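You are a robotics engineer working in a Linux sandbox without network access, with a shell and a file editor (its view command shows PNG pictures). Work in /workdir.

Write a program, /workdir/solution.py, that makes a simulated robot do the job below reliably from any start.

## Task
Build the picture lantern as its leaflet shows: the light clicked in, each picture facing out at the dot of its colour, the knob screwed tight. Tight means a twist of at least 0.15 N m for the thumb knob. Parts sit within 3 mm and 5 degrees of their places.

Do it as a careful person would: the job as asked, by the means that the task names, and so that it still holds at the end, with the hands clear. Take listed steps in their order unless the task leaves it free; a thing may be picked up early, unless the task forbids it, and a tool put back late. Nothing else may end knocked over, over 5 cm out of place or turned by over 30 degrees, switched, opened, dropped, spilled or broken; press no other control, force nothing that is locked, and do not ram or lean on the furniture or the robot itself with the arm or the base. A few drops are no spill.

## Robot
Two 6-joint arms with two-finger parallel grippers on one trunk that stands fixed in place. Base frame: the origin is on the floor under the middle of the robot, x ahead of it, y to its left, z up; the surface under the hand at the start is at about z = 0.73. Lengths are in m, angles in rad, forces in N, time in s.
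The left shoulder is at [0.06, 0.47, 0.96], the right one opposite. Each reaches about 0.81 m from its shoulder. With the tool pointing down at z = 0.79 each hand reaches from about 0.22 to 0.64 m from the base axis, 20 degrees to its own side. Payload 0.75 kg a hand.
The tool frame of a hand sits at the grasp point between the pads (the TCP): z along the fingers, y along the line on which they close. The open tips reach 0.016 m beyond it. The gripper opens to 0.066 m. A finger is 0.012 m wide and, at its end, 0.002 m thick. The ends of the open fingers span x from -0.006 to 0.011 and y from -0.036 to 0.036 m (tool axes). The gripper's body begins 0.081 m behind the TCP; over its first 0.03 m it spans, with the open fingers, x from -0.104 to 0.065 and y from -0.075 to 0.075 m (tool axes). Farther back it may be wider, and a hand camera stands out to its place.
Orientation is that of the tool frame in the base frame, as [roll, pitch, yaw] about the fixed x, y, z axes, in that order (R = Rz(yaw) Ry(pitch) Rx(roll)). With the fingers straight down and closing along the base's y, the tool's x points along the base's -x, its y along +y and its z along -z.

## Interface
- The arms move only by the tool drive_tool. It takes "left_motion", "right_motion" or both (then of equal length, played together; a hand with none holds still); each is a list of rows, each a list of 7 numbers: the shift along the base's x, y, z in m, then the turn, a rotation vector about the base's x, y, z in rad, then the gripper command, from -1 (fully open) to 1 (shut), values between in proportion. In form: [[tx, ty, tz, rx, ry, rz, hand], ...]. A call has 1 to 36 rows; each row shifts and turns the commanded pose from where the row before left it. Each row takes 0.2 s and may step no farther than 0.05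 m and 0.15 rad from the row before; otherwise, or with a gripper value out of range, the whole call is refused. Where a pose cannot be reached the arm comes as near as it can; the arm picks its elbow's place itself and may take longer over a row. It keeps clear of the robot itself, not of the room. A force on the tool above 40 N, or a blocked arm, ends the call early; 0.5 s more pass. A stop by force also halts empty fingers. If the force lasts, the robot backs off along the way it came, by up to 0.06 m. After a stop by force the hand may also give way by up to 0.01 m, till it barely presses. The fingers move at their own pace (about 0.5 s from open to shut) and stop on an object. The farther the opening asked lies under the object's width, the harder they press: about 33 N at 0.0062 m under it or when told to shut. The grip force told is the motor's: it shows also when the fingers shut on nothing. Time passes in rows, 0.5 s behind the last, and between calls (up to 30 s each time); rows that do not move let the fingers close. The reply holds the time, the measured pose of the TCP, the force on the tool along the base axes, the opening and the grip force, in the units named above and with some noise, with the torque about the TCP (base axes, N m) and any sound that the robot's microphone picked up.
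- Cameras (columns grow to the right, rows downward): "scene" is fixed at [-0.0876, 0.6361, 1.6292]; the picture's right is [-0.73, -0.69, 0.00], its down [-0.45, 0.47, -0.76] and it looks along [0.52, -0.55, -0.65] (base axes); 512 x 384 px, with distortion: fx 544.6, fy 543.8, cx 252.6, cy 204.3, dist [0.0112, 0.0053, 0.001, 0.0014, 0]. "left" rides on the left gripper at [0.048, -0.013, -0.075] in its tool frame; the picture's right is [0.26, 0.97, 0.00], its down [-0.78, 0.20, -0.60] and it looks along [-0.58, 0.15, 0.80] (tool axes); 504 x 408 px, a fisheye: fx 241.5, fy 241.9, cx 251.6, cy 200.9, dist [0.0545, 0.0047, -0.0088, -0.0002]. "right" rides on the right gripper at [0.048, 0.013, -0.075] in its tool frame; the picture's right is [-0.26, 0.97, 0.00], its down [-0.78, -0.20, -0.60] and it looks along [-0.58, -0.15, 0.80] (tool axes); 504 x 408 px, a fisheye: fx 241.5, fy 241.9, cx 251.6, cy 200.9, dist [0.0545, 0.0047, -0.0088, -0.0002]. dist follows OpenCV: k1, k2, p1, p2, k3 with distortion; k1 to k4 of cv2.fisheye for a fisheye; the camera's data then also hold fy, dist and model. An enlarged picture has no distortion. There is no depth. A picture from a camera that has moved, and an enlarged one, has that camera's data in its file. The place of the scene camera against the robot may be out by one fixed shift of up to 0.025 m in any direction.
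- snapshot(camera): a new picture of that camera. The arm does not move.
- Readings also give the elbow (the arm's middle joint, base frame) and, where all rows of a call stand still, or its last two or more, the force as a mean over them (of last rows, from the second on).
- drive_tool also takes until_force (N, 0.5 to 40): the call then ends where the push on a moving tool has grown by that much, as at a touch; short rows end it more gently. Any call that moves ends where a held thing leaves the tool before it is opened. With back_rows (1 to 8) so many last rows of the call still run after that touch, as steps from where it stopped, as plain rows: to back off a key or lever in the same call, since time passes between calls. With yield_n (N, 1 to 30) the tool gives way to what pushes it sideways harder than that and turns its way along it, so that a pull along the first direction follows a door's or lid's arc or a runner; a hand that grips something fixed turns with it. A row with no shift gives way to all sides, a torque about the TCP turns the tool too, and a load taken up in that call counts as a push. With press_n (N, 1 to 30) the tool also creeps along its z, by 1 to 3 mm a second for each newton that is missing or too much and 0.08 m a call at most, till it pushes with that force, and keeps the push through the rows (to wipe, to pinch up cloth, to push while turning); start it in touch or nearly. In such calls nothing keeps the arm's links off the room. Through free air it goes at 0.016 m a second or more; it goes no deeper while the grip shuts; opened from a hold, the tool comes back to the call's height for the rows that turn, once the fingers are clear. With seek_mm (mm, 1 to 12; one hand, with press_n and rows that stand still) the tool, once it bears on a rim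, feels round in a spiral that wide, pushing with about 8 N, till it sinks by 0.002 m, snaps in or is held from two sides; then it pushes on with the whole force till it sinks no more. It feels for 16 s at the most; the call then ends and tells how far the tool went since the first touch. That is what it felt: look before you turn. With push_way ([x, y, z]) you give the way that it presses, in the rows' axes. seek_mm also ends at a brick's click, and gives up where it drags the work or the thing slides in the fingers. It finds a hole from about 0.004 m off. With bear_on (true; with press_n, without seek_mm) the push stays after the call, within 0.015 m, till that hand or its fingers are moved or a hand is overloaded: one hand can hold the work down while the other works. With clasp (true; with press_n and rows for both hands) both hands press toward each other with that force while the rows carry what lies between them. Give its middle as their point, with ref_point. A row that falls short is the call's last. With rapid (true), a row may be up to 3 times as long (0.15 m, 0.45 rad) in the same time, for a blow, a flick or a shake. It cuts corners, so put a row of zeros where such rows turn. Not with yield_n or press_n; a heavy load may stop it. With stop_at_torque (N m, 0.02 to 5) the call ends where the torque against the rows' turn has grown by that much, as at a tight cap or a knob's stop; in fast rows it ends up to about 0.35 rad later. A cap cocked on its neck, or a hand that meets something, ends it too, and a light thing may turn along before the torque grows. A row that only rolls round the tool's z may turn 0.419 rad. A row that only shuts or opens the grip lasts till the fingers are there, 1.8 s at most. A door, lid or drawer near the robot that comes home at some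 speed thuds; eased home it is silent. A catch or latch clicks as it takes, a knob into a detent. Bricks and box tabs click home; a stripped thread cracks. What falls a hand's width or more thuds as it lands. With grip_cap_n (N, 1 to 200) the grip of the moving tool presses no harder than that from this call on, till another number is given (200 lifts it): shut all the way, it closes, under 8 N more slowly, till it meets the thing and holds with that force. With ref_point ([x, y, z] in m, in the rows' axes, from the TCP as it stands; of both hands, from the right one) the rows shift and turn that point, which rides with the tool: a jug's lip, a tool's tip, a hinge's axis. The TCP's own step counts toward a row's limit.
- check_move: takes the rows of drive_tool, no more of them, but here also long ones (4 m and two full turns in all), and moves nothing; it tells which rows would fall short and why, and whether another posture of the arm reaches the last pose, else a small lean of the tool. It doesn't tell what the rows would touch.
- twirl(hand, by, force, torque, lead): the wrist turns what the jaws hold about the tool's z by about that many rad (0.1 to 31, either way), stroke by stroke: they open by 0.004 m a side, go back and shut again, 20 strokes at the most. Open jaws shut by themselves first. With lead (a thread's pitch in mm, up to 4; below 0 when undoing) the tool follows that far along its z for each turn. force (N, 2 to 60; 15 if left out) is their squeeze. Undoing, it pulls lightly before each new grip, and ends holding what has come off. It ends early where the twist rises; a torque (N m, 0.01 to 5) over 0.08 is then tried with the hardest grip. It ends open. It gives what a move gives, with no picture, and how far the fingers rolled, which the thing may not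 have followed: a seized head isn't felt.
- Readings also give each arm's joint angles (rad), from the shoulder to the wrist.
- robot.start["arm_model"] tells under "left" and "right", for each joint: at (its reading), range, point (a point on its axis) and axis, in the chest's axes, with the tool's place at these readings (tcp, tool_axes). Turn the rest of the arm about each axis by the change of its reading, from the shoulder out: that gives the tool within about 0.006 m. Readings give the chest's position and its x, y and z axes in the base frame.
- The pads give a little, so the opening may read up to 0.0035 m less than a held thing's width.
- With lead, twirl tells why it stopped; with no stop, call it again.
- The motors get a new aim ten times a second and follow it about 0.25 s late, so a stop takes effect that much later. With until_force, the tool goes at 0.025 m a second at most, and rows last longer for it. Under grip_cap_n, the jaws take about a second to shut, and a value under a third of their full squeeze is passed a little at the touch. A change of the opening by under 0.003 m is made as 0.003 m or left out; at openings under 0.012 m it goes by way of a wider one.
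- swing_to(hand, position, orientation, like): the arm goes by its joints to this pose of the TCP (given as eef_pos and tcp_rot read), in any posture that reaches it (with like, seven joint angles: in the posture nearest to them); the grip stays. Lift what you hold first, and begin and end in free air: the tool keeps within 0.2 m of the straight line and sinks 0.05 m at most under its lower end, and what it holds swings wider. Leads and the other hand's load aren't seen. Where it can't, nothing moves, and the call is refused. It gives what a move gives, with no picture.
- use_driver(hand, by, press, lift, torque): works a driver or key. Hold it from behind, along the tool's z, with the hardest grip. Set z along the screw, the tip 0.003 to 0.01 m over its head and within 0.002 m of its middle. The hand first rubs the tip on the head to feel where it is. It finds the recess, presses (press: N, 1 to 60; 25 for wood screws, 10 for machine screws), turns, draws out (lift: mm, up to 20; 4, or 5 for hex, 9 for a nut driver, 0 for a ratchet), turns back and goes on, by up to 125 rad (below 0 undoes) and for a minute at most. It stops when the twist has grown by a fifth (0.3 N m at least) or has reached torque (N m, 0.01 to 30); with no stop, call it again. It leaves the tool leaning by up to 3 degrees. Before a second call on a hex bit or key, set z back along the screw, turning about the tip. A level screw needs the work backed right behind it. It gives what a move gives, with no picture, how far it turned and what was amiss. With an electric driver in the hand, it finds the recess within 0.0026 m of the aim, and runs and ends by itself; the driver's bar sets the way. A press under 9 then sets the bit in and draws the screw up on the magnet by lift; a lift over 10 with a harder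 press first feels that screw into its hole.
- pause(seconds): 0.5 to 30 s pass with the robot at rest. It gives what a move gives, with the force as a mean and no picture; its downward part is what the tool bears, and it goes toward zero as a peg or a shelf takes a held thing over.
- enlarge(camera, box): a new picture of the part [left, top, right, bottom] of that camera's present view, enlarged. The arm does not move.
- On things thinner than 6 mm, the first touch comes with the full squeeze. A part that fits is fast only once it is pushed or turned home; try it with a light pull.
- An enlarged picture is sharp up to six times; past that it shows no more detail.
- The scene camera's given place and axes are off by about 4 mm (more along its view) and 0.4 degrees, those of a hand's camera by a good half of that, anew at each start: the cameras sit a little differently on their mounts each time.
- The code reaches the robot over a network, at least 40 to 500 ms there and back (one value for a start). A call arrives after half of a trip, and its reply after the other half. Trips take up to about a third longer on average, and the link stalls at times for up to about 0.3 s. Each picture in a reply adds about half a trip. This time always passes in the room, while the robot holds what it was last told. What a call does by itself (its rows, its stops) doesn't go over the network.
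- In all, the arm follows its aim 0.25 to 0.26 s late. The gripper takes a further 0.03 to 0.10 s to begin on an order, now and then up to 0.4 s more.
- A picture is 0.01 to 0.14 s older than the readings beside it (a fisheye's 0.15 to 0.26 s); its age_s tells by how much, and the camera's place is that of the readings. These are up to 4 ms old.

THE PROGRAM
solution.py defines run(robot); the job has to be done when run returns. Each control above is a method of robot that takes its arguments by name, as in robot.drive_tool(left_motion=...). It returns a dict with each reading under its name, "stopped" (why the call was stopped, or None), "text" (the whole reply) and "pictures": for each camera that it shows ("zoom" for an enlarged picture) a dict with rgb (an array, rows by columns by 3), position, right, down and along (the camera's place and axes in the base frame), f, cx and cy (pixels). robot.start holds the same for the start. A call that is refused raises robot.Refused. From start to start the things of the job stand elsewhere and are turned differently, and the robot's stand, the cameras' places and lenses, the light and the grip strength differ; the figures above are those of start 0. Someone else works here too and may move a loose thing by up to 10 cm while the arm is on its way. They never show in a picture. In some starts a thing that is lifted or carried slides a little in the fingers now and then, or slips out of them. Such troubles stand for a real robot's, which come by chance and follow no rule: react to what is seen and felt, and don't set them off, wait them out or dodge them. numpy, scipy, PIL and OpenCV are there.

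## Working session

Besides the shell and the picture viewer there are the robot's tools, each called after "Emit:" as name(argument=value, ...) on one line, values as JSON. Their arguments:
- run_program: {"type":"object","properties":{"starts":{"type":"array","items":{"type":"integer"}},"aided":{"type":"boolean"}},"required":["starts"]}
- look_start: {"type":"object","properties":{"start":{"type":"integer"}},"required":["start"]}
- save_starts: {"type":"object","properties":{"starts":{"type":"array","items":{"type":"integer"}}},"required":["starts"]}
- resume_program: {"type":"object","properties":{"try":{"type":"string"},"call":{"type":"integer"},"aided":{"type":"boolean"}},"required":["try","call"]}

Start 0 reads:
t: 0.0
left_eef_pos: [0.3314, 0.7107, 1.0416]
left_tcp_rot: [-3.122, -0.023, -3.14]
left_ft_force: [-0.3, -0.3, 0.6]
left_moment: [0.0, -0.02, 0.03]
left_width: 0.066
left_finger_force: 0.0
left_joint angles: [-0.726, 0.031, 0.0, 1.595, -0.002, 1.545, -0.724]
left_elbow: [0.1119, 0.5159, 1.2579]
right_eef_pos: [0.3142, -0.1622, 1.0483]
right_tcp_rot: [-3.126, -0.014, -3.14]
right_ft_force: [0.4, 0.1, 0.1]
right_moment: [0.0, 0.02, 0.01]
right_width: 0.066
right_finger_force: 0.1
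right_joint angles: [0.88, 0.148, 0.0, 1.422, 0.002, 1.592, 0.876]
right_elbow: [0.1261, -0.3901, 1.2478]
chest position: [-0.0001, -0.0001, 0.96]
chest axes: [[1.0, -0.0004, 0.0], [0.0004, 1.0, 0.0], [0.0, 0.0, 1.0]]
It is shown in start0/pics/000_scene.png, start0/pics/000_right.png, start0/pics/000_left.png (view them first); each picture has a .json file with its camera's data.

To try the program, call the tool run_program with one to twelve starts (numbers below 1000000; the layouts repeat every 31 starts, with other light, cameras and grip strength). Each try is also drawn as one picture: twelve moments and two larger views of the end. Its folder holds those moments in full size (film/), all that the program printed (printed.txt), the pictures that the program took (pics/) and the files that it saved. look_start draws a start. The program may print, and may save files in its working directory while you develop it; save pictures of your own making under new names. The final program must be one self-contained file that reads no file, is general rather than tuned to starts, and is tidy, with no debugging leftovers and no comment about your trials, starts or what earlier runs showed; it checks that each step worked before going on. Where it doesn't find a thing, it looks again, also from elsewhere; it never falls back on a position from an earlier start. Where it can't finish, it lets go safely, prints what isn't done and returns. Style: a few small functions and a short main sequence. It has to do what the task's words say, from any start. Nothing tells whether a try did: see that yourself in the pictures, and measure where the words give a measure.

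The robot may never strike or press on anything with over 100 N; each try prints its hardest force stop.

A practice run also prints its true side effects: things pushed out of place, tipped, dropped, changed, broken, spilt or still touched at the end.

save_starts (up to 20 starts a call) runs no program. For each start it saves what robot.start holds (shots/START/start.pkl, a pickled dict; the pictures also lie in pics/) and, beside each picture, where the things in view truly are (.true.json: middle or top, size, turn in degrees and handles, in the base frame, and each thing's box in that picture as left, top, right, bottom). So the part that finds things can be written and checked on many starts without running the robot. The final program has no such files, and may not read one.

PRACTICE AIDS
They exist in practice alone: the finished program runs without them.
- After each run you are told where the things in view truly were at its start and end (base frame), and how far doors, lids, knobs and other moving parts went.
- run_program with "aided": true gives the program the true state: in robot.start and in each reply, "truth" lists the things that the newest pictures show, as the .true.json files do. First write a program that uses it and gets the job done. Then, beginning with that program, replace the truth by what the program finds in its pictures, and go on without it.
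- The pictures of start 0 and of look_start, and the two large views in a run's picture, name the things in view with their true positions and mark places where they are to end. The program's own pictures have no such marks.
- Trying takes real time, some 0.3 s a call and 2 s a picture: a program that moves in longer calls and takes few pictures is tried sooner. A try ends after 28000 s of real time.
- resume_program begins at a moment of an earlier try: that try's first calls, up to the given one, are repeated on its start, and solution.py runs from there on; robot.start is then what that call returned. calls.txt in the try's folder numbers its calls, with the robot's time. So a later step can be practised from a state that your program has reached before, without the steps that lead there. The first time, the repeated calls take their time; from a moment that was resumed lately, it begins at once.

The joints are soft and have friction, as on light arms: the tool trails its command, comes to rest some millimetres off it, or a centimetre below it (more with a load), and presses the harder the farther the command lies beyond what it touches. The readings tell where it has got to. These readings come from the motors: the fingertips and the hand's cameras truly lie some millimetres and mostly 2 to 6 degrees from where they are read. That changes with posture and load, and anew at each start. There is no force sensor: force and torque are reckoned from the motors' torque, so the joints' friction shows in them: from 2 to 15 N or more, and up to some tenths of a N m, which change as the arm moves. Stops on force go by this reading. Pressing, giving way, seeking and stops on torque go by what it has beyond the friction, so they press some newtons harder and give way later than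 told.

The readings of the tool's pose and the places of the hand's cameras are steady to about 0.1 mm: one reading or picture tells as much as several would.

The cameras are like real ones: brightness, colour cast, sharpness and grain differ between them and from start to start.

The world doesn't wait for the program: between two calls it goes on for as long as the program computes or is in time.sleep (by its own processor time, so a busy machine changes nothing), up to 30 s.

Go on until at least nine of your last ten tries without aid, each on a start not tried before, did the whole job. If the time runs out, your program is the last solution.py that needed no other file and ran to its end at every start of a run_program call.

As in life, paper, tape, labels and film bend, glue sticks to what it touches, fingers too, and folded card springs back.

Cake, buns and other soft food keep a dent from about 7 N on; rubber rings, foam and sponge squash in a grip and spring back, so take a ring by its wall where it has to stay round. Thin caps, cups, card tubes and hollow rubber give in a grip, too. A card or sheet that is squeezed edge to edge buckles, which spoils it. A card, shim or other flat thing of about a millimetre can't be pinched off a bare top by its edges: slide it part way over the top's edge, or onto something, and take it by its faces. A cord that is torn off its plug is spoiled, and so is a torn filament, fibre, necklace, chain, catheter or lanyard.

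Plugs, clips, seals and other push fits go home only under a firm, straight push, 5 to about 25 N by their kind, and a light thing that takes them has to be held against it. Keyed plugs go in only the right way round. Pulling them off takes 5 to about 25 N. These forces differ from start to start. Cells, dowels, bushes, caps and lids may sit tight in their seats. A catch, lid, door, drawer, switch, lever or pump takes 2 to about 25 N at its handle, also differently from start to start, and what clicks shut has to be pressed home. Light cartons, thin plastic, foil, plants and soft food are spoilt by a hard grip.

```bash
cd /workdir; ls -laR . | head -50; cat start0/pics/*.json; nproc; free -g; python3 -V; pip list 2>/dev/null
```

```text
.:
total 16
drwxr-xr-x  4 agent agent 4096 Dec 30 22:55 .
drwxr-xr-x 22 root  root  4096 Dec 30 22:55 ..
drwxr-xr-x  2 agent agent 4096 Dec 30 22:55 pics
drwxr-xr-x  3 agent agent 4096 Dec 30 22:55 start0

./pics:
total 8
drwxr-xr-x 2 agent agent 4096 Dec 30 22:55 .
drwxr-xr-x 4 agent agent 4096 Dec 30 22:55 ..

./start0:
total 12
drwxr-xr-x 3 agent agent 4096 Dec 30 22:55 .
drwxr-xr-x 4 agent agent 4096 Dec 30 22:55 ..
drwxr-xr-x 2 agent agent 4096 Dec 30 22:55 pics

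./start0/pics:
total 880
drwxr-xr-x 2 agent agent   4096 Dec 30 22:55 .
drwxr-xr-x 3 agent agent   4096 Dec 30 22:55 ..
-rw-r--r-- 1 agent agent    273 Jan  1  1970 000_left.json
-rw-r--r-- 1 agent agent 265919 Jan  1  1970 000_left.png
-rw-r--r-- 1 agent agent    278 Jan  1  1970 000_right.json
-rw-r--r-- 1 agent agent 291156 Jan  1  1970 000_right.png
-rw-r--r-- 1 agent agent    276 Jan  1  1970 000_scene.json
-rw-r--r-- 1 agent agent 319019 Jan  1  1970 000_scene.png
{"position": [0.2852, 0.699, 1.1182], "right": [-0.2583, 0.966, -0.0111], "down": [0.788, 0.2174, 0.5761], "along": [0.5589, 0.1401, -0.8173], "f": 241.5, "cx": 251.6, "cy": 200.9, "fy": 241.9, "dist": [0.0545, 0.0047, -0.0088, -0.0002], "model": "fisheye", "age_s": 0.173}{"position": [0.2676, -0.1485, 1.1241], "right": [0.2524, 0.9675, -0.0175], "down": [0.7844, -0.1939, 0.5891], "along": [0.5666, -0.1625, -0.8079], "f": 241.5, "cx": 251.6, "cy": 200.9, "fy": 241.9, "dist": [0.0545, 0.0047, -0.0088, -0.0002], "model": "fisheye", "age_s": 0.206}{"position": [-0.0876, 0.6361, 1.6292], "right": [-0.7279, -0.6857, 0.0], "down": [-0.4474, 0.4749, -0.7578], "along": [0.5197, -0.5516, -0.6525], "f": 544.6, "cx": 252.6, "cy": 204.3, "fy": 543.8, "dist": [0.0112, 0.0053, 0.001, 0.0014, 0], "model": "radial", "age_s": 0.078}2
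               total        used        free      shared  buff/cache   available
Mem:               3           0           3           0           0           3
Swap:              0           0           0
Python 3.13.15
```

View /workdir/start0/pics/000_scene.png

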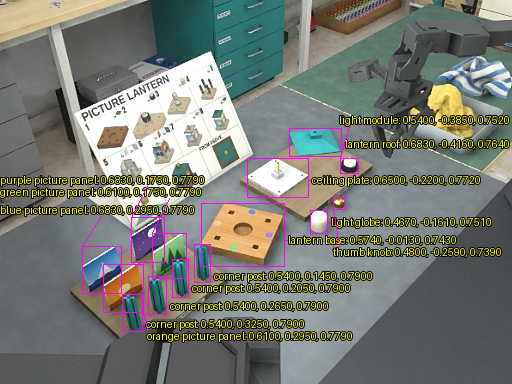

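View /workdir/start0/pics/000_right.png

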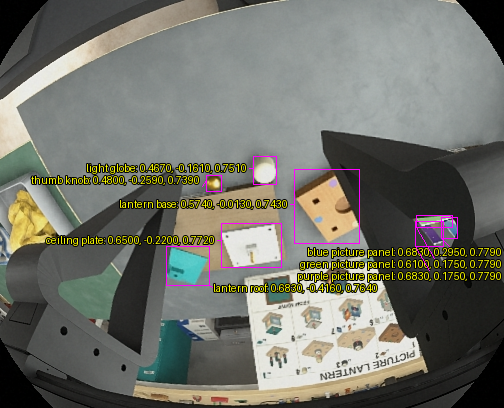

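View /workdir/start0/pics/000_left.png

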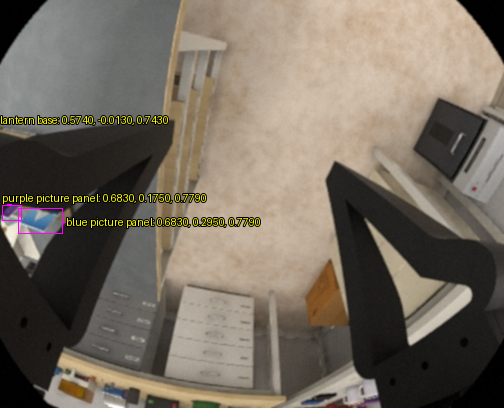

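```bash
cd /workdir; cat > solution.py <<'E'
import numpy as np, pickle
def run(robot):
    print({k:v for k,v in robot.start.items() if k!='pictures'})
    for box in ([60,50,250,210],[70,70,160,150],[140,55,230,135],[90,130,180,210],[160,115,250,195],[70,200,230,340],[190,190,300,280],[235,115,375,240]):
        r=robot.enlarge(camera='scene',box=box)
        print(r['text'])
        print({k:(v.shape if k=='rgb' else v) for k,v in r['pictures']['zoom'].items()})
    r=robot.enlarge(camera='right',box=[240,260,440,408])
    r=robot.enlarge(camera='right',box=[150,140,370,300])
E
```

```text
(no output)
```

Emit:
run_program(starts=[0], aided=true)

```text
start 0: the program ran to its end; ended at 8 s after 10 calls; force stops 0; side effects: none; picture: runs/001_start0/film.png
truly, at the start (base frame, m): lantern base middle [0.574, -0.013, 0.743], turned 24.0 degrees; corner post middle [0.54, 0.325, 0.79], turned -90.0 degrees; corner post middle [0.54, 0.265, 0.79], turned -90.0 degrees; corner post middle [0.54, 0.205, 0.79], turned -90.0 degrees; corner post middle [0.54, 0.145, 0.79], turned -90.0 degrees; blue picture panel middle [0.683, 0.295, 0.779], turned -90.0 degrees; orange picture panel middle [0.61, 0.295, 0.779], turned -90.0 degrees; green picture panel middle [0.61, 0.175, 0.779], turned -90.0 degrees; purple picture panel middle [0.683, 0.175, 0.779], turned -90.0 degrees; light globe middle [0.467, -0.161, 0.751], turned 161.0 degrees; ceiling plate middle [0.65, -0.22, 0.772], turned -90.0 degrees; lantern roof middle [0.683, -0.416, 0.764], turned 143.0 degrees; light module middle [0.54, -0.385, 0.752], turned 180.0 degrees; thumb knob middle [0.48, -0.259, 0.739], turned -82.0 degrees
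truly, at the end (base frame, m): lantern base middle [0.574, -0.013, 0.743], turned 24.0 degrees; corner post middle [0.54, 0.325, 0.79], turned -90.0 degrees; corner post middle [0.54, 0.265, 0.79], turned -90.0 degrees; corner post middle [0.54, 0.205, 0.79], turned -90.0 degrees; corner post middle [0.54, 0.145, 0.79], turned -90.0 degrees; blue picture panel middle [0.683, 0.295, 0.779], turned -90.0 degrees; orange picture panel middle [0.61, 0.295, 0.779], turned -90.0 degrees; green picture panel middle [0.61, 0.175, 0.779], turned -90.0 degrees; purple picture panel middle [0.683, 0.175, 0.779], turned -90.0 degrees; light globe middle [0.467, -0.161, 0.751], turned 161.0 degrees; ceiling plate middle [0.65, -0.22, 0.772], turned -90.0 degrees; lantern roof middle [0.683, -0.416, 0.764], turned 143.0 degrees; light module middle [0.54, -0.385, 0.752], turned 180.0 degrees; thumb knob middle [0.48, -0.259, 0.739], turned -82.0 degrees
028, 0.9999, -0.0159], [-0.0139, -0.0159, -0.9998]]}}}
2.40 times; it has an f, cx and cy of its own
{'position': array([-0.0876,  0.6361,  1.6292]), 'right': array([-0.7279, -0.6857,  0.    ]), 'down': array([-0.4474,  0.4749, -0.7578]), 'along': array([ 0.5197, -0.5516, -0.6525]), 'f': 1305.4, 'cx': 489.8, 'cy': 370.3, 'age_s': 0.072, 'rgb': (384, 512, 3)}
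4.79 times; it has an f, cx and cy of its own
{'position': array([-0.0876,  0.6361,  1.6292]), 'right': array([-0.7279, -0.6857,  0.    ]), 'down': array([-0.4474,  0.4749, -0.7578]), 'along': array([ 0.5197, -0.5516, -0.6525]), 'f': 2609.5, 'cx': 915.4, 'cy': 644.5, 'age_s': 0.069, 'rgb': (384, 512, 3)}
4.79 times; it has an f, cx and cy of its own
{'position': array([-0.0876,  0.6361,  1.6292]), 'right': array([-0.7279, -0.6857,  0.    ]), 'down': array([-0.4474,  0.4749, -0.7578]), 'along': array([ 0.5197, -0.5516, -0.6525]), 'f': 2609.5, 'cx': 580.0, 'cy': 716.5, 'age_s': 0.079, 'rgb': (384, 512, 3)}
4.79 times; it has an f, cx and cy of its own
{'position': array([-0.0876,  0.6361,  1.6292]), 'right': array([-0.7279, -0.6857,  0.    ]), 'down': array([-0.4474,  0.4749, -0.7578]), 'along': array([ 0.5197, -0.5516, -0.6525]), 'f': 2609.5, 'cx': 819.6, 'cy': 356.7, 'age_s': 0.077, 'rgb': (384, 512, 3)}
4.79 times; it has an f, cx and cy of its own
{'position': array([-0.0876,  0.6361,  1.6292]), 'right': array([-0.7279, -0.6857,  0.    ]), 'down': array([-0.4474,  0.4749, -0.7578]), 'along': array([ 0.5197, -0.5516, -0.6525]), 'f': 2606.7, 'cx': 483.9, 'cy': 428.3, 'age_s': 0.087, 'rgb': (384, 512, 3)}
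2.74 times; it has an f, cx and cy of its own
{'position': array([-0.0876,  0.6361,  1.6292]), 'right': array([-0.7279, -0.6857,  0.    ]), 'down': array([-0.4474,  0.4749, -0.7578]), 'along': array([ 0.5197, -0.5516, -0.6525]), 'f': 1492.7, 'cx': 537.1, 'cy': 11.9, 'age_s': 0.094, 'rgb': (384, 512, 3)}
4.26 times; it has an f, cx and cy of its own
{'position': array([-0.0876,  0.6361,  1.6292]), 'right': array([-0.7279, -0.6857,  0.    ]), 'down': array([-0.4474,  0.4749, -0.7578]), 'along': array([ 0.5197, -0.5516, -0.6525]), 'f': 2321.0, 'cx': 288.3, 'cy': 61.0, 'age_s': 0.065, 'rgb': (384, 512, 3)}
3.07 times; it has an f, cx and cy of its own
{'position': array([-0.0876,  0.6361,  1.6292]), 'right': array([-0.7279, -0.6857,  0.    ]), 'down': array([-0.4474,  0.4749, -0.7578]), 'along': array([ 0.5197, -0.5516, -0.6525]), 'f': 1671.0, 'cx': 95.4, 'cy': 274.3, 'age_s': 0.042, 'rgb': (384, 512, 3)}
```

Emit:
save_starts(starts=[0,1,2,3,4,5,6,7,8,9,10,11,12,13,14,15,16,17,18,19])

```text
shots/0: start.pkl, pics/000_scene.true.json, pics/000_right.true.json, pics/000_left.true.json
shots/1: start.pkl, pics/000_scene.true.json, pics/000_right.true.json, pics/000_left.true.json
shots/2: start.pkl, pics/000_scene.true.json, pics/000_right.true.json, pics/000_left.true.json
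shots/3: start.pkl, pics/000_scene.true.json, pics/000_right.true.json, pics/000_left.true.json
shots/4: start.pkl, pics/000_scene.true.json, pics/000_right.true.json, pics/000_left.true.json
shots/5: start.pkl, pics/000_scene.true.json, pics/000_right.true.json, pics/000_left.true.json
shots/6: start.pkl, pics/000_scene.true.json, pics/000_right.true.json, pics/000_left.true.json
shots/7: start.pkl, pics/000_scene.true.json, pics/000_right.true.json, pics/000_left.true.json
shots/8: start.pkl, pics/000_scene.true.json, pics/000_right.true.json, pics/000_left.true.json
shots/9: start.pkl, pics/000_scene.true.json, pics/000_right.true.json, pics/000_left.true.json
shots/10: start.pkl, pics/000_scene.true.json, pics/000_right.true.json, pics/000_left.true.json
shots/11: start.pkl, pics/000_scene.true.json, pics/000_right.true.json, pics/000_left.true.json
shots/12: start.pkl, pics/000_scene.true.json, pics/000_right.true.json, pics/000_left.true.json
shots/13: start.pkl, pics/000_scene.true.json, pics/000_right.true.json, pics/000_left.true.json
shots/14: start.pkl, pics/000_scene.true.json, pics/000_right.true.json, pics/000_left.true.json
shots/15: start.pkl, pics/000_scene.true.json, pics/000_right.true.json, pics/000_left.true.json
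shots/16: start.pkl, pics/000_scene.true.json, pics/000_right.true.json, pics/000_left.true.json
shots/17: start.pkl, pics/000_scene.true.json, pics/000_right.true.json, pics/000_left.true.json
shots/18: start.pkl, pics/000_scene.true.json, pics/000_right.true.json, pics/000_left.true.json
shots/19: start.pkl, pics/000_scene.true.json, pics/000_right.true.json, pics/000_left.true.json
```

```bash
cd /workdir; ls -R runs | head -60; cat runs/001_start0/printed.txt | head -c 7000; echo; cat shots/0/pics/000_scene.true.json
```

```text
runs:
001_start0

runs/001_start0:
calls.txt
film
film.png
pics
printed.txt
solution.py

runs/001_start0/film:
00_0s.png
01_0s.png
02_0s.png
03_6s.png
04_6s.png
05_6s.png
06_6s.png
07_6s.png
08_6s.png
09_8s.png
10_8s.png
11_8s.png

runs/001_start0/pics:
000_left.json
000_left.png
000_right.json
000_right.png
000_scene.json
000_scene.png
001_zoom.json
001_zoom.png
002_zoom.json
002_zoom.png
003_zoom.json
003_zoom.png
004_zoom.json
004_zoom.png
005_zoom.json
005_zoom.png
006_zoom.json
006_zoom.png
007_zoom.json
007_zoom.png
008_zoom.json
008_zoom.png
010_zoom.json
010_zoom.png
011_zoom.json
011_zoom.png
{'stopped': None, 'text': 't: 0.0\nleft_eef_pos: [0.3314, 0.7107, 1.0416]\nleft_tcp_rot: [-3.122, -0.023, -3.14]\nleft_ft_force: [-0.3, -0.3, 0.6]\nleft_moment: [0.0, -0.02, 0.03]\nleft_width: 0.066\nleft_finger_force: 0.0\nleft_joint angles: [-0.726, 0.031, 0.0, 1.595, -0.002, 1.545, -0.724]\nleft_elbow: [0.1119, 0.5159, 1.2579]\nright_eef_pos: [0.3142, -0.1622, 1.0483]\nright_tcp_rot: [-3.126, -0.014, -3.14]\nright_ft_force: [0.4, 0.1, 0.1]\nright_moment: [0.0, 0.02, 0.01]\nright_width: 0.066\nright_finger_force: 0.1\nright_joint angles: [0.88, 0.148, 0.0, 1.422, 0.002, 1.592, 0.876]\nright_elbow: [0.1261, -0.3901, 1.2478]\nchest position: [-0.0001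, -0.0001, 0.96]\nchest axes: [[1.0, -0.0004, 0.0], [0.0004, 1.0, 0.0], [0.0, 0.0, 1.0]]', 't': 0.0, 'left_eef_pos': [0.3314, 0.7107, 1.0416], 'left_tcp_rot': [-3.122, -0.023, -3.14], 'left_ft_force': [-0.3, -0.3, 0.6], 'left_moment': [0.0, -0.02, 0.03], 'left_width': 0.066, 'left_finger_force': 0.0, 'left_joint angles': [-0.726, 0.031, 0.0, 1.595, -0.002, 1.545, -0.724], 'left_elbow': [0.1119, 0.5159, 1.2579], 'right_eef_pos': [0.3142, -0.1622, 1.0483], 'right_tcp_rot': [-3.126, -0.014, -3.14], 'right_ft_force': [0.4, 0.1, 0.1], 'right_moment': [0.0, 0.02, 0.01], 'right_width': 0.066, 'right_finger_force': 0.1, 'right_joint angles': [0.88, 0.148, 0.0, 1.422, 0.002, 1.592, 0.876], 'right_elbow': [0.1261, -0.3901, 1.2478], 'chest position': [-0.0001, -0.0001, 0.96], 'chest axes': [[1.0, -0.0004, 0.0], [0.0004, 1.0, 0.0], [0.0, 0.0, 1.0]], 'truth': [{'name': 'lantern base', 'centre': [0.574, -0.013, 0.743], 'size': [0.15, 0.15, 0.026], 'yaw': 24.0, 'tilt': 0, 'foot_top_z': [0.73, 0.756]}, {'name': 'corner post', 'centre': [0.54, 0.325, 0.79], 'size': [0.018, 0.018, 0.109], 'yaw': -90.0, 'tilt': 0, 'foot_top_z': [0.735, 0.844]}, {'name': 'corner post', 'centre': [0.54, 0.265, 0.79], 'size': [0.018, 0.018, 0.109], 'yaw': -90.0, 'tilt': 0, 'foot_top_z': [0.735, 0.844]}, {'name': 'corner post', 'centre': [0.54, 0.205, 0.79], 'size': [0.018, 0.018, 0.109], 'yaw': -90.0, 'tilt': 0, 'foot_top_z': [0.735, 0.844]}, {'name': 'corner post', 'centre': [0.54, 0.145, 0.79], 'size': [0.018, 0.018, 0.109], 'yaw': -90.0, 'tilt': 0, 'foot_top_z': [0.735, 0.844]}, {'name': 'blue picture panel', 'centre': [0.683, 0.295, 0.779], 'size': [0.081, 0.003, 0.088], 'yaw': -90.0, 'tilt': 0, 'foot_top_z': [0.735, 0.823]}, {'name': 'orange picture panel', 'centre': [0.61, 0.295, 0.779], 'size': [0.081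, 0.003, 0.088], 'yaw': -90.0, 'tilt': 0, 'foot_top_z': [0.735, 0.823]}, {'name': 'green picture panel', 'centre': [0.61, 0.175, 0.779], 'size': [0.081, 0.003, 0.088], 'yaw': -90.0, 'tilt': 0, 'foot_top_z': [0.735, 0.823]}, {'name': 'purple picture panel', 'centre': [0.683, 0.175, 0.779], 'size': [0.081, 0.003, 0.088], 'yaw': -90.0, 'tilt': 0, 'foot_top_z': [0.735, 0.823]}, {'name': 'light globe', 'centre': [0.467, -0.161, 0.751], 'size': [0.039, 0.039, 0.043], 'yaw': 161.0, 'tilt': 0, 'foot_top_z': [0.73, 0.773]}, {'name': 'ceiling plate', 'centre': [0.65, -0.22, 0.772], 'size': [0.114, 0.114, 0.05], 'yaw': -90.0, 'tilt': 0, 'foot_top_z': [0.747, 0.797]}, {'name': 'lantern roof', 'centre': [0.683, -0.416, 0.764], 'size': [0.12, 0.12, 0.034], 'yaw': 143.0, 'tilt': 0, 'foot_top_z': [0.747, 0.781]}, {'name': 'light module', 'centre': [0.54, -0.385, 0.752], 'size': [0.044, 0.044, 0.034], 'yaw': 180.0, 'tilt': 0, 'foot_top_z': [0.735, 0.769]}, {'name': 'thumb knob', 'centre': [0.48, -0.259, 0.739], 'size': [0.028, 0.028, 0.019], 'yaw': -82.0, 'tilt': 0, 'foot_top_z': [0.73, 0.749]}], 'arm_model': {'left': {'at': [-0.72623, 0.03176, 0.0, 1.59471, -0.0014, 1.54444, -0.72518], 'range': [[-3.05433, 3.05433], [-1.81514, 1.22173], [0.0, 0.0], [0.03491, 3.10669], [-3.05433, 3.05433], [-1.8326, 2.19911], [-3.05433, 3.05433]], 'point': [[0.06, 0.47, -0.048], [0.06, 0.47, 0.0], [0.06, 0.47, 0.0], [0.1116, 0.5158, 0.298], [0.2609, 0.6484, 0.2868], [0.3356, 0.7147, 0.2813], [0.3332, 0.7128, 0.1766]], 'axis': [[0.0, 0.0, -1.0], [-0.664, 0.7477, 0.0], [0.0, 0.0, 0.0], [-0.664, 0.7477, 0.0], [-0.7466, -0.663, 0.0557], [-0.664, 0.7478, 0.0013], [0.0229, 0.0185, 0.9996]], 'slides': [False, False, False, False, False, False, False], 'tcp': [0.3311, 0.711, 0.0816], 'tool_axes': [[-0.9998, -0.0016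, 0.0221], [-0.002, 0.9998, -0.0185], [-0.0221, -0.0185, -0.9996]]}, 'right': {'at': [0.88017, 0.14888, 0.0, 1.42175, 0.00122, 1.59261, 0.87685], 'range': [[-3.05433, 3.05433], [-1.81514, 1.22173], [0.0, 0.0], [0.03491, 3.10669], [-3.05433, 3.05433], [-1.8326, 2.19911], [-3.05433, 3.05433]], 'point': [[0.06, -0.47, -0.0481], [0.06, -0.47, 0.0], [0.06, -0.47, 0.0], [0.1259, -0.3903, 0.2878], [0.2533, -0.2361, 0.2879], [0.317, -0.159, 0.2879], [0.3154, -0.1607, 0.1832]], 'axis': [[0.0, 0.0, 1.0], [-0.7709, 0.637, 0.0], [0.0, 0.0, 0.0], [-0.7709, 0.637, 0.0], [0.637, 0.7709, 0.0001], [-0.7709, 0.637, 0.0012], [-0.0147, -0.0159, -0.9998]], 'slides': [False, False, False, False, False, False, False], 'tcp': [0.3141, -0.1622, 0.0882], 'tool_axes': [[-0.9999, -0.0026, 0.0139], [-0.0028, 0.9999, -0.0159], [-0.0139, -0.0159, -0.9998]]}}}
2.40 times; it has an f, cx and cy of its own
{'position': array([-0.0876,  0.6361,  1.6292]), 'right': array([-0.7279, -0.6857,  0.    ]), 'down': array([-0.4474,  0.4749, -0.7578]), 'along': array([ 0.5197, -0.5516, -0.6525]), 'f': 1305.4, 'cx': 489.8, 'cy': 370.3, 'age_s': 0.072, 'rgb': (384, 512, 3)}
4.79 times; it has an f, cx and cy of its own
{'position': array([-0.0876,  0.6361,  1.6292]), 'right': array([-0.7279, -0.6857,  0.    ]), 'down': array([-0.4474,  0.4749, -0.7578]), 'along': array([ 0.5197, -0.5516, -0.6525]), 'f': 2609.5, 'cx': 915.4, 'cy': 644.5, 'age_s': 0.069, 'rgb': (384, 512, 3)}
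4.79 times; it has an f, cx and cy of its own
{'position': array([-0.0876,  0.6361,  1.6292]), 'right': array([-0.7279, -0.6857,  0.    ]), 'down': array([-0.4474,  0.4749, -0.7578]), 'along': array([ 0.5197, -0.5516, -0.6525]), 'f': 2609.5, 'cx': 580.0, 'cy': 716.5, 'age_s': 0.079, 'rgb': (384, 512, 3)}
4.79 times; it has an f, cx and cy of its own
{'position': array([-0.0876,  0.6361,  1.6292]), 'right': array([-0.7279, -0.6857,  0.    ]), 'down': array([-0.4474,  0.4749, -0.7578]), 'along': array([ 0.5197, -0.5516, -0.6525]), 'f': 2609.5, 'cx': 819.6, 'cy': 356.7, 'age_s': 0.077, 'rgb': (384, 512, 3)}
4.79 times; it has an f, cx and cy of its own
{'position': array([-0.0876,  0.6361,  1.6292]), 'right': array([-0.7279, -0.6857,  0.    ]), 'down': array([-0.4474,  0.4749, -0.7578]), 'along': array([ 0.5197, -0.5516, -0.6525]), 'f': 2606.7, 'cx': 483.9, 'cy': 428.3, 'age_s': 0.087, 'rgb': (384, 512, 3)}
2.74 times; it has an f, cx and cy of its own
{'position': array([-0.0876,  0.6361,  1.6292]), 'right': array([-0.7279, -0.6857,  0.    ]), 'down': array([-0.4474,  0.4749, -0.7578]), 'along': array([ 0.5197, -0.5516, -0.6525]), 'f': 1492.7, 'cx': 537.1, 'cy': 11.9, 'age_s': 0.094, 'rgb': (384, 512, 3)}
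4.26 times; it has an f, cx and cy of its own
{'position': arr
{"time_s": 0.0, "things": [{"name": "lantern base", "centre": [0.574, -0.013, 0.743], "size": [0.15, 0.15, 0.026], "yaw": 24.0, "tilt": 0, "foot_top_z": [0.73, 0.756], "box": [201, 203, 284, 266]}, {"name": "corner post", "centre": [0.54, 0.325, 0.79], "size": [0.018, 0.018, 0.109], "yaw": -90.0, "tilt": 0, "foot_top_z": [0.735, 0.844], "box": [122, 294, 142, 331]}, {"name": "corner post", "centre": [0.54, 0.265, 0.79], "size": [0.018, 0.018, 0.109], "yaw": -90.0, "tilt": 0, "foot_top_z": [0.735, 0.844], "box": [148, 276, 166, 314]}, {"name": "corner post", "centre": [0.54, 0.205, 0.79], "size": [0.018, 0.018, 0.109], "yaw": -90.0, "tilt": 0, "foot_top_z": [0.735, 0.844], "box": [172, 259, 188, 297]}, {"name": "corner post", "centre": [0.54, 0.145, 0.79], "size": [0.018, 0.018, 0.109], "yaw": -90.0, "tilt": 0, "foot_top_z": [0.735, 0.844], "box": [194, 244, 210, 282]}, {"name": "blue picture panel", "centre": [0.683, 0.295, 0.779], "size": [0.081, 0.003, 0.088], "yaw": -90.0, "tilt": 0, "foot_top_z": [0.735, 0.823], "box": [82, 246, 121, 293]}, {"name": "orange picture panel", "centre": [0.61, 0.295, 0.779], "size": [0.081, 0.003, 0.088], "yaw": -90.0, "tilt": 0, "foot_top_z": [0.735, 0.823], "box": [103, 264, 143, 312]}, {"name": "green picture panel", "centre": [0.61, 0.175, 0.779], "size": [0.081, 0.003, 0.088], "yaw": -90.0, "tilt": 0, "foot_top_z": [0.735, 0.823], "box": [152, 233, 186, 278]}, {"name": "purple picture panel", "centre": [0.683, 0.175, 0.779], "size": [0.081, 0.003, 0.088], "yaw": -90.0, "tilt": 0, "foot_top_z": [0.735, 0.823], "box": [131, 217, 164, 262]}, {"name": "light globe", "centre": [0.467, -0.161, 0.751], "size": [0.039, 0.039, 0.043], "yaw": 161.0, "tilt": 0, "foot_top_z": [0.73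, 0.773], "box": [310, 210, 327, 233]}, {"name": "ceiling plate", "centre": [0.65, -0.22, 0.772], "size": [0.114, 0.114, 0.05], "yaw": -90.0, "tilt": 0, "foot_top_z": [0.747, 0.797], "box": [247, 158, 308, 197]}, {"name": "lantern roof", "centre": [0.683, -0.416, 0.764], "size": [0.12, 0.12, 0.034], "yaw": 143.0, "tilt": 0, "foot_top_z": [0.747, 0.781], "box": [289, 128, 341, 156]}, {"name": "light module", "centre": [0.54, -0.385, 0.752], "size": [0.044, 0.044, 0.034], "yaw": 180.0, "tilt": 0, "foot_top_z": [0.735, 0.769], "box": [340, 158, 358, 173]}, {"name": "thumb knob", "centre": [0.48, -0.259, 0.739], "size": [0.028, 0.028, 0.019], "yaw": -82.0, "tilt": 0, "foot_top_z": [0.73, 0.749], "box": [333, 197, 345, 209]}]}
```

View /workdir/runs/001_start0/pics/001_zoom.png

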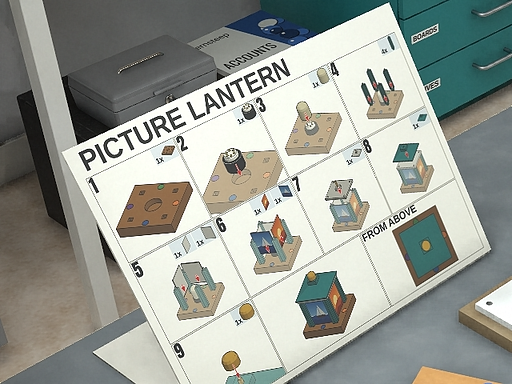

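```bash
cd /workdir; mkdir -p tools tmp; cat > tools/mont.py <<'E'
import sys
from PIL import Image, ImageDraw
out=sys.argv[1]; cols=int(sys.argv[2]); sc=float(sys.argv[3]); fs=sys.argv[4:]
ims=[Image.open(f).convert('RGB') for f in fs]
ims=[i.resize((int(i.width*sc),int(i.height*sc)),Image.LANCZOS) for i in ims]
w=max(i.width for i in ims); h=max(i.height for i in ims)
M=Image.new('RGB',(w*cols,h*((len(ims)+cols-1)//cols)))
for k,i in enumerate(ims):
    ImageDraw.Draw(i).text((2,2),'/'.join(fs[k].split('/')[-3:]).replace('/pics',''),fill=(255,255,0))
    M.paste(i,(w*(k%cols),h*(k//cols)))
M.save(out)
E
P=runs/001_start0/pics; python3 tools/mont.py tmp/a.png 2 1.5 $P/002_zoom.png $P/003_zoom.png $P/004_zoom.png $P/005_zoom.png; python3 tools/mont.py tmp/b.png 2 1.5 $P/006_zoom.png $P/007_zoom.png $P/008_zoom.png $P/011_zoom.png
```

```text
(no output)
```

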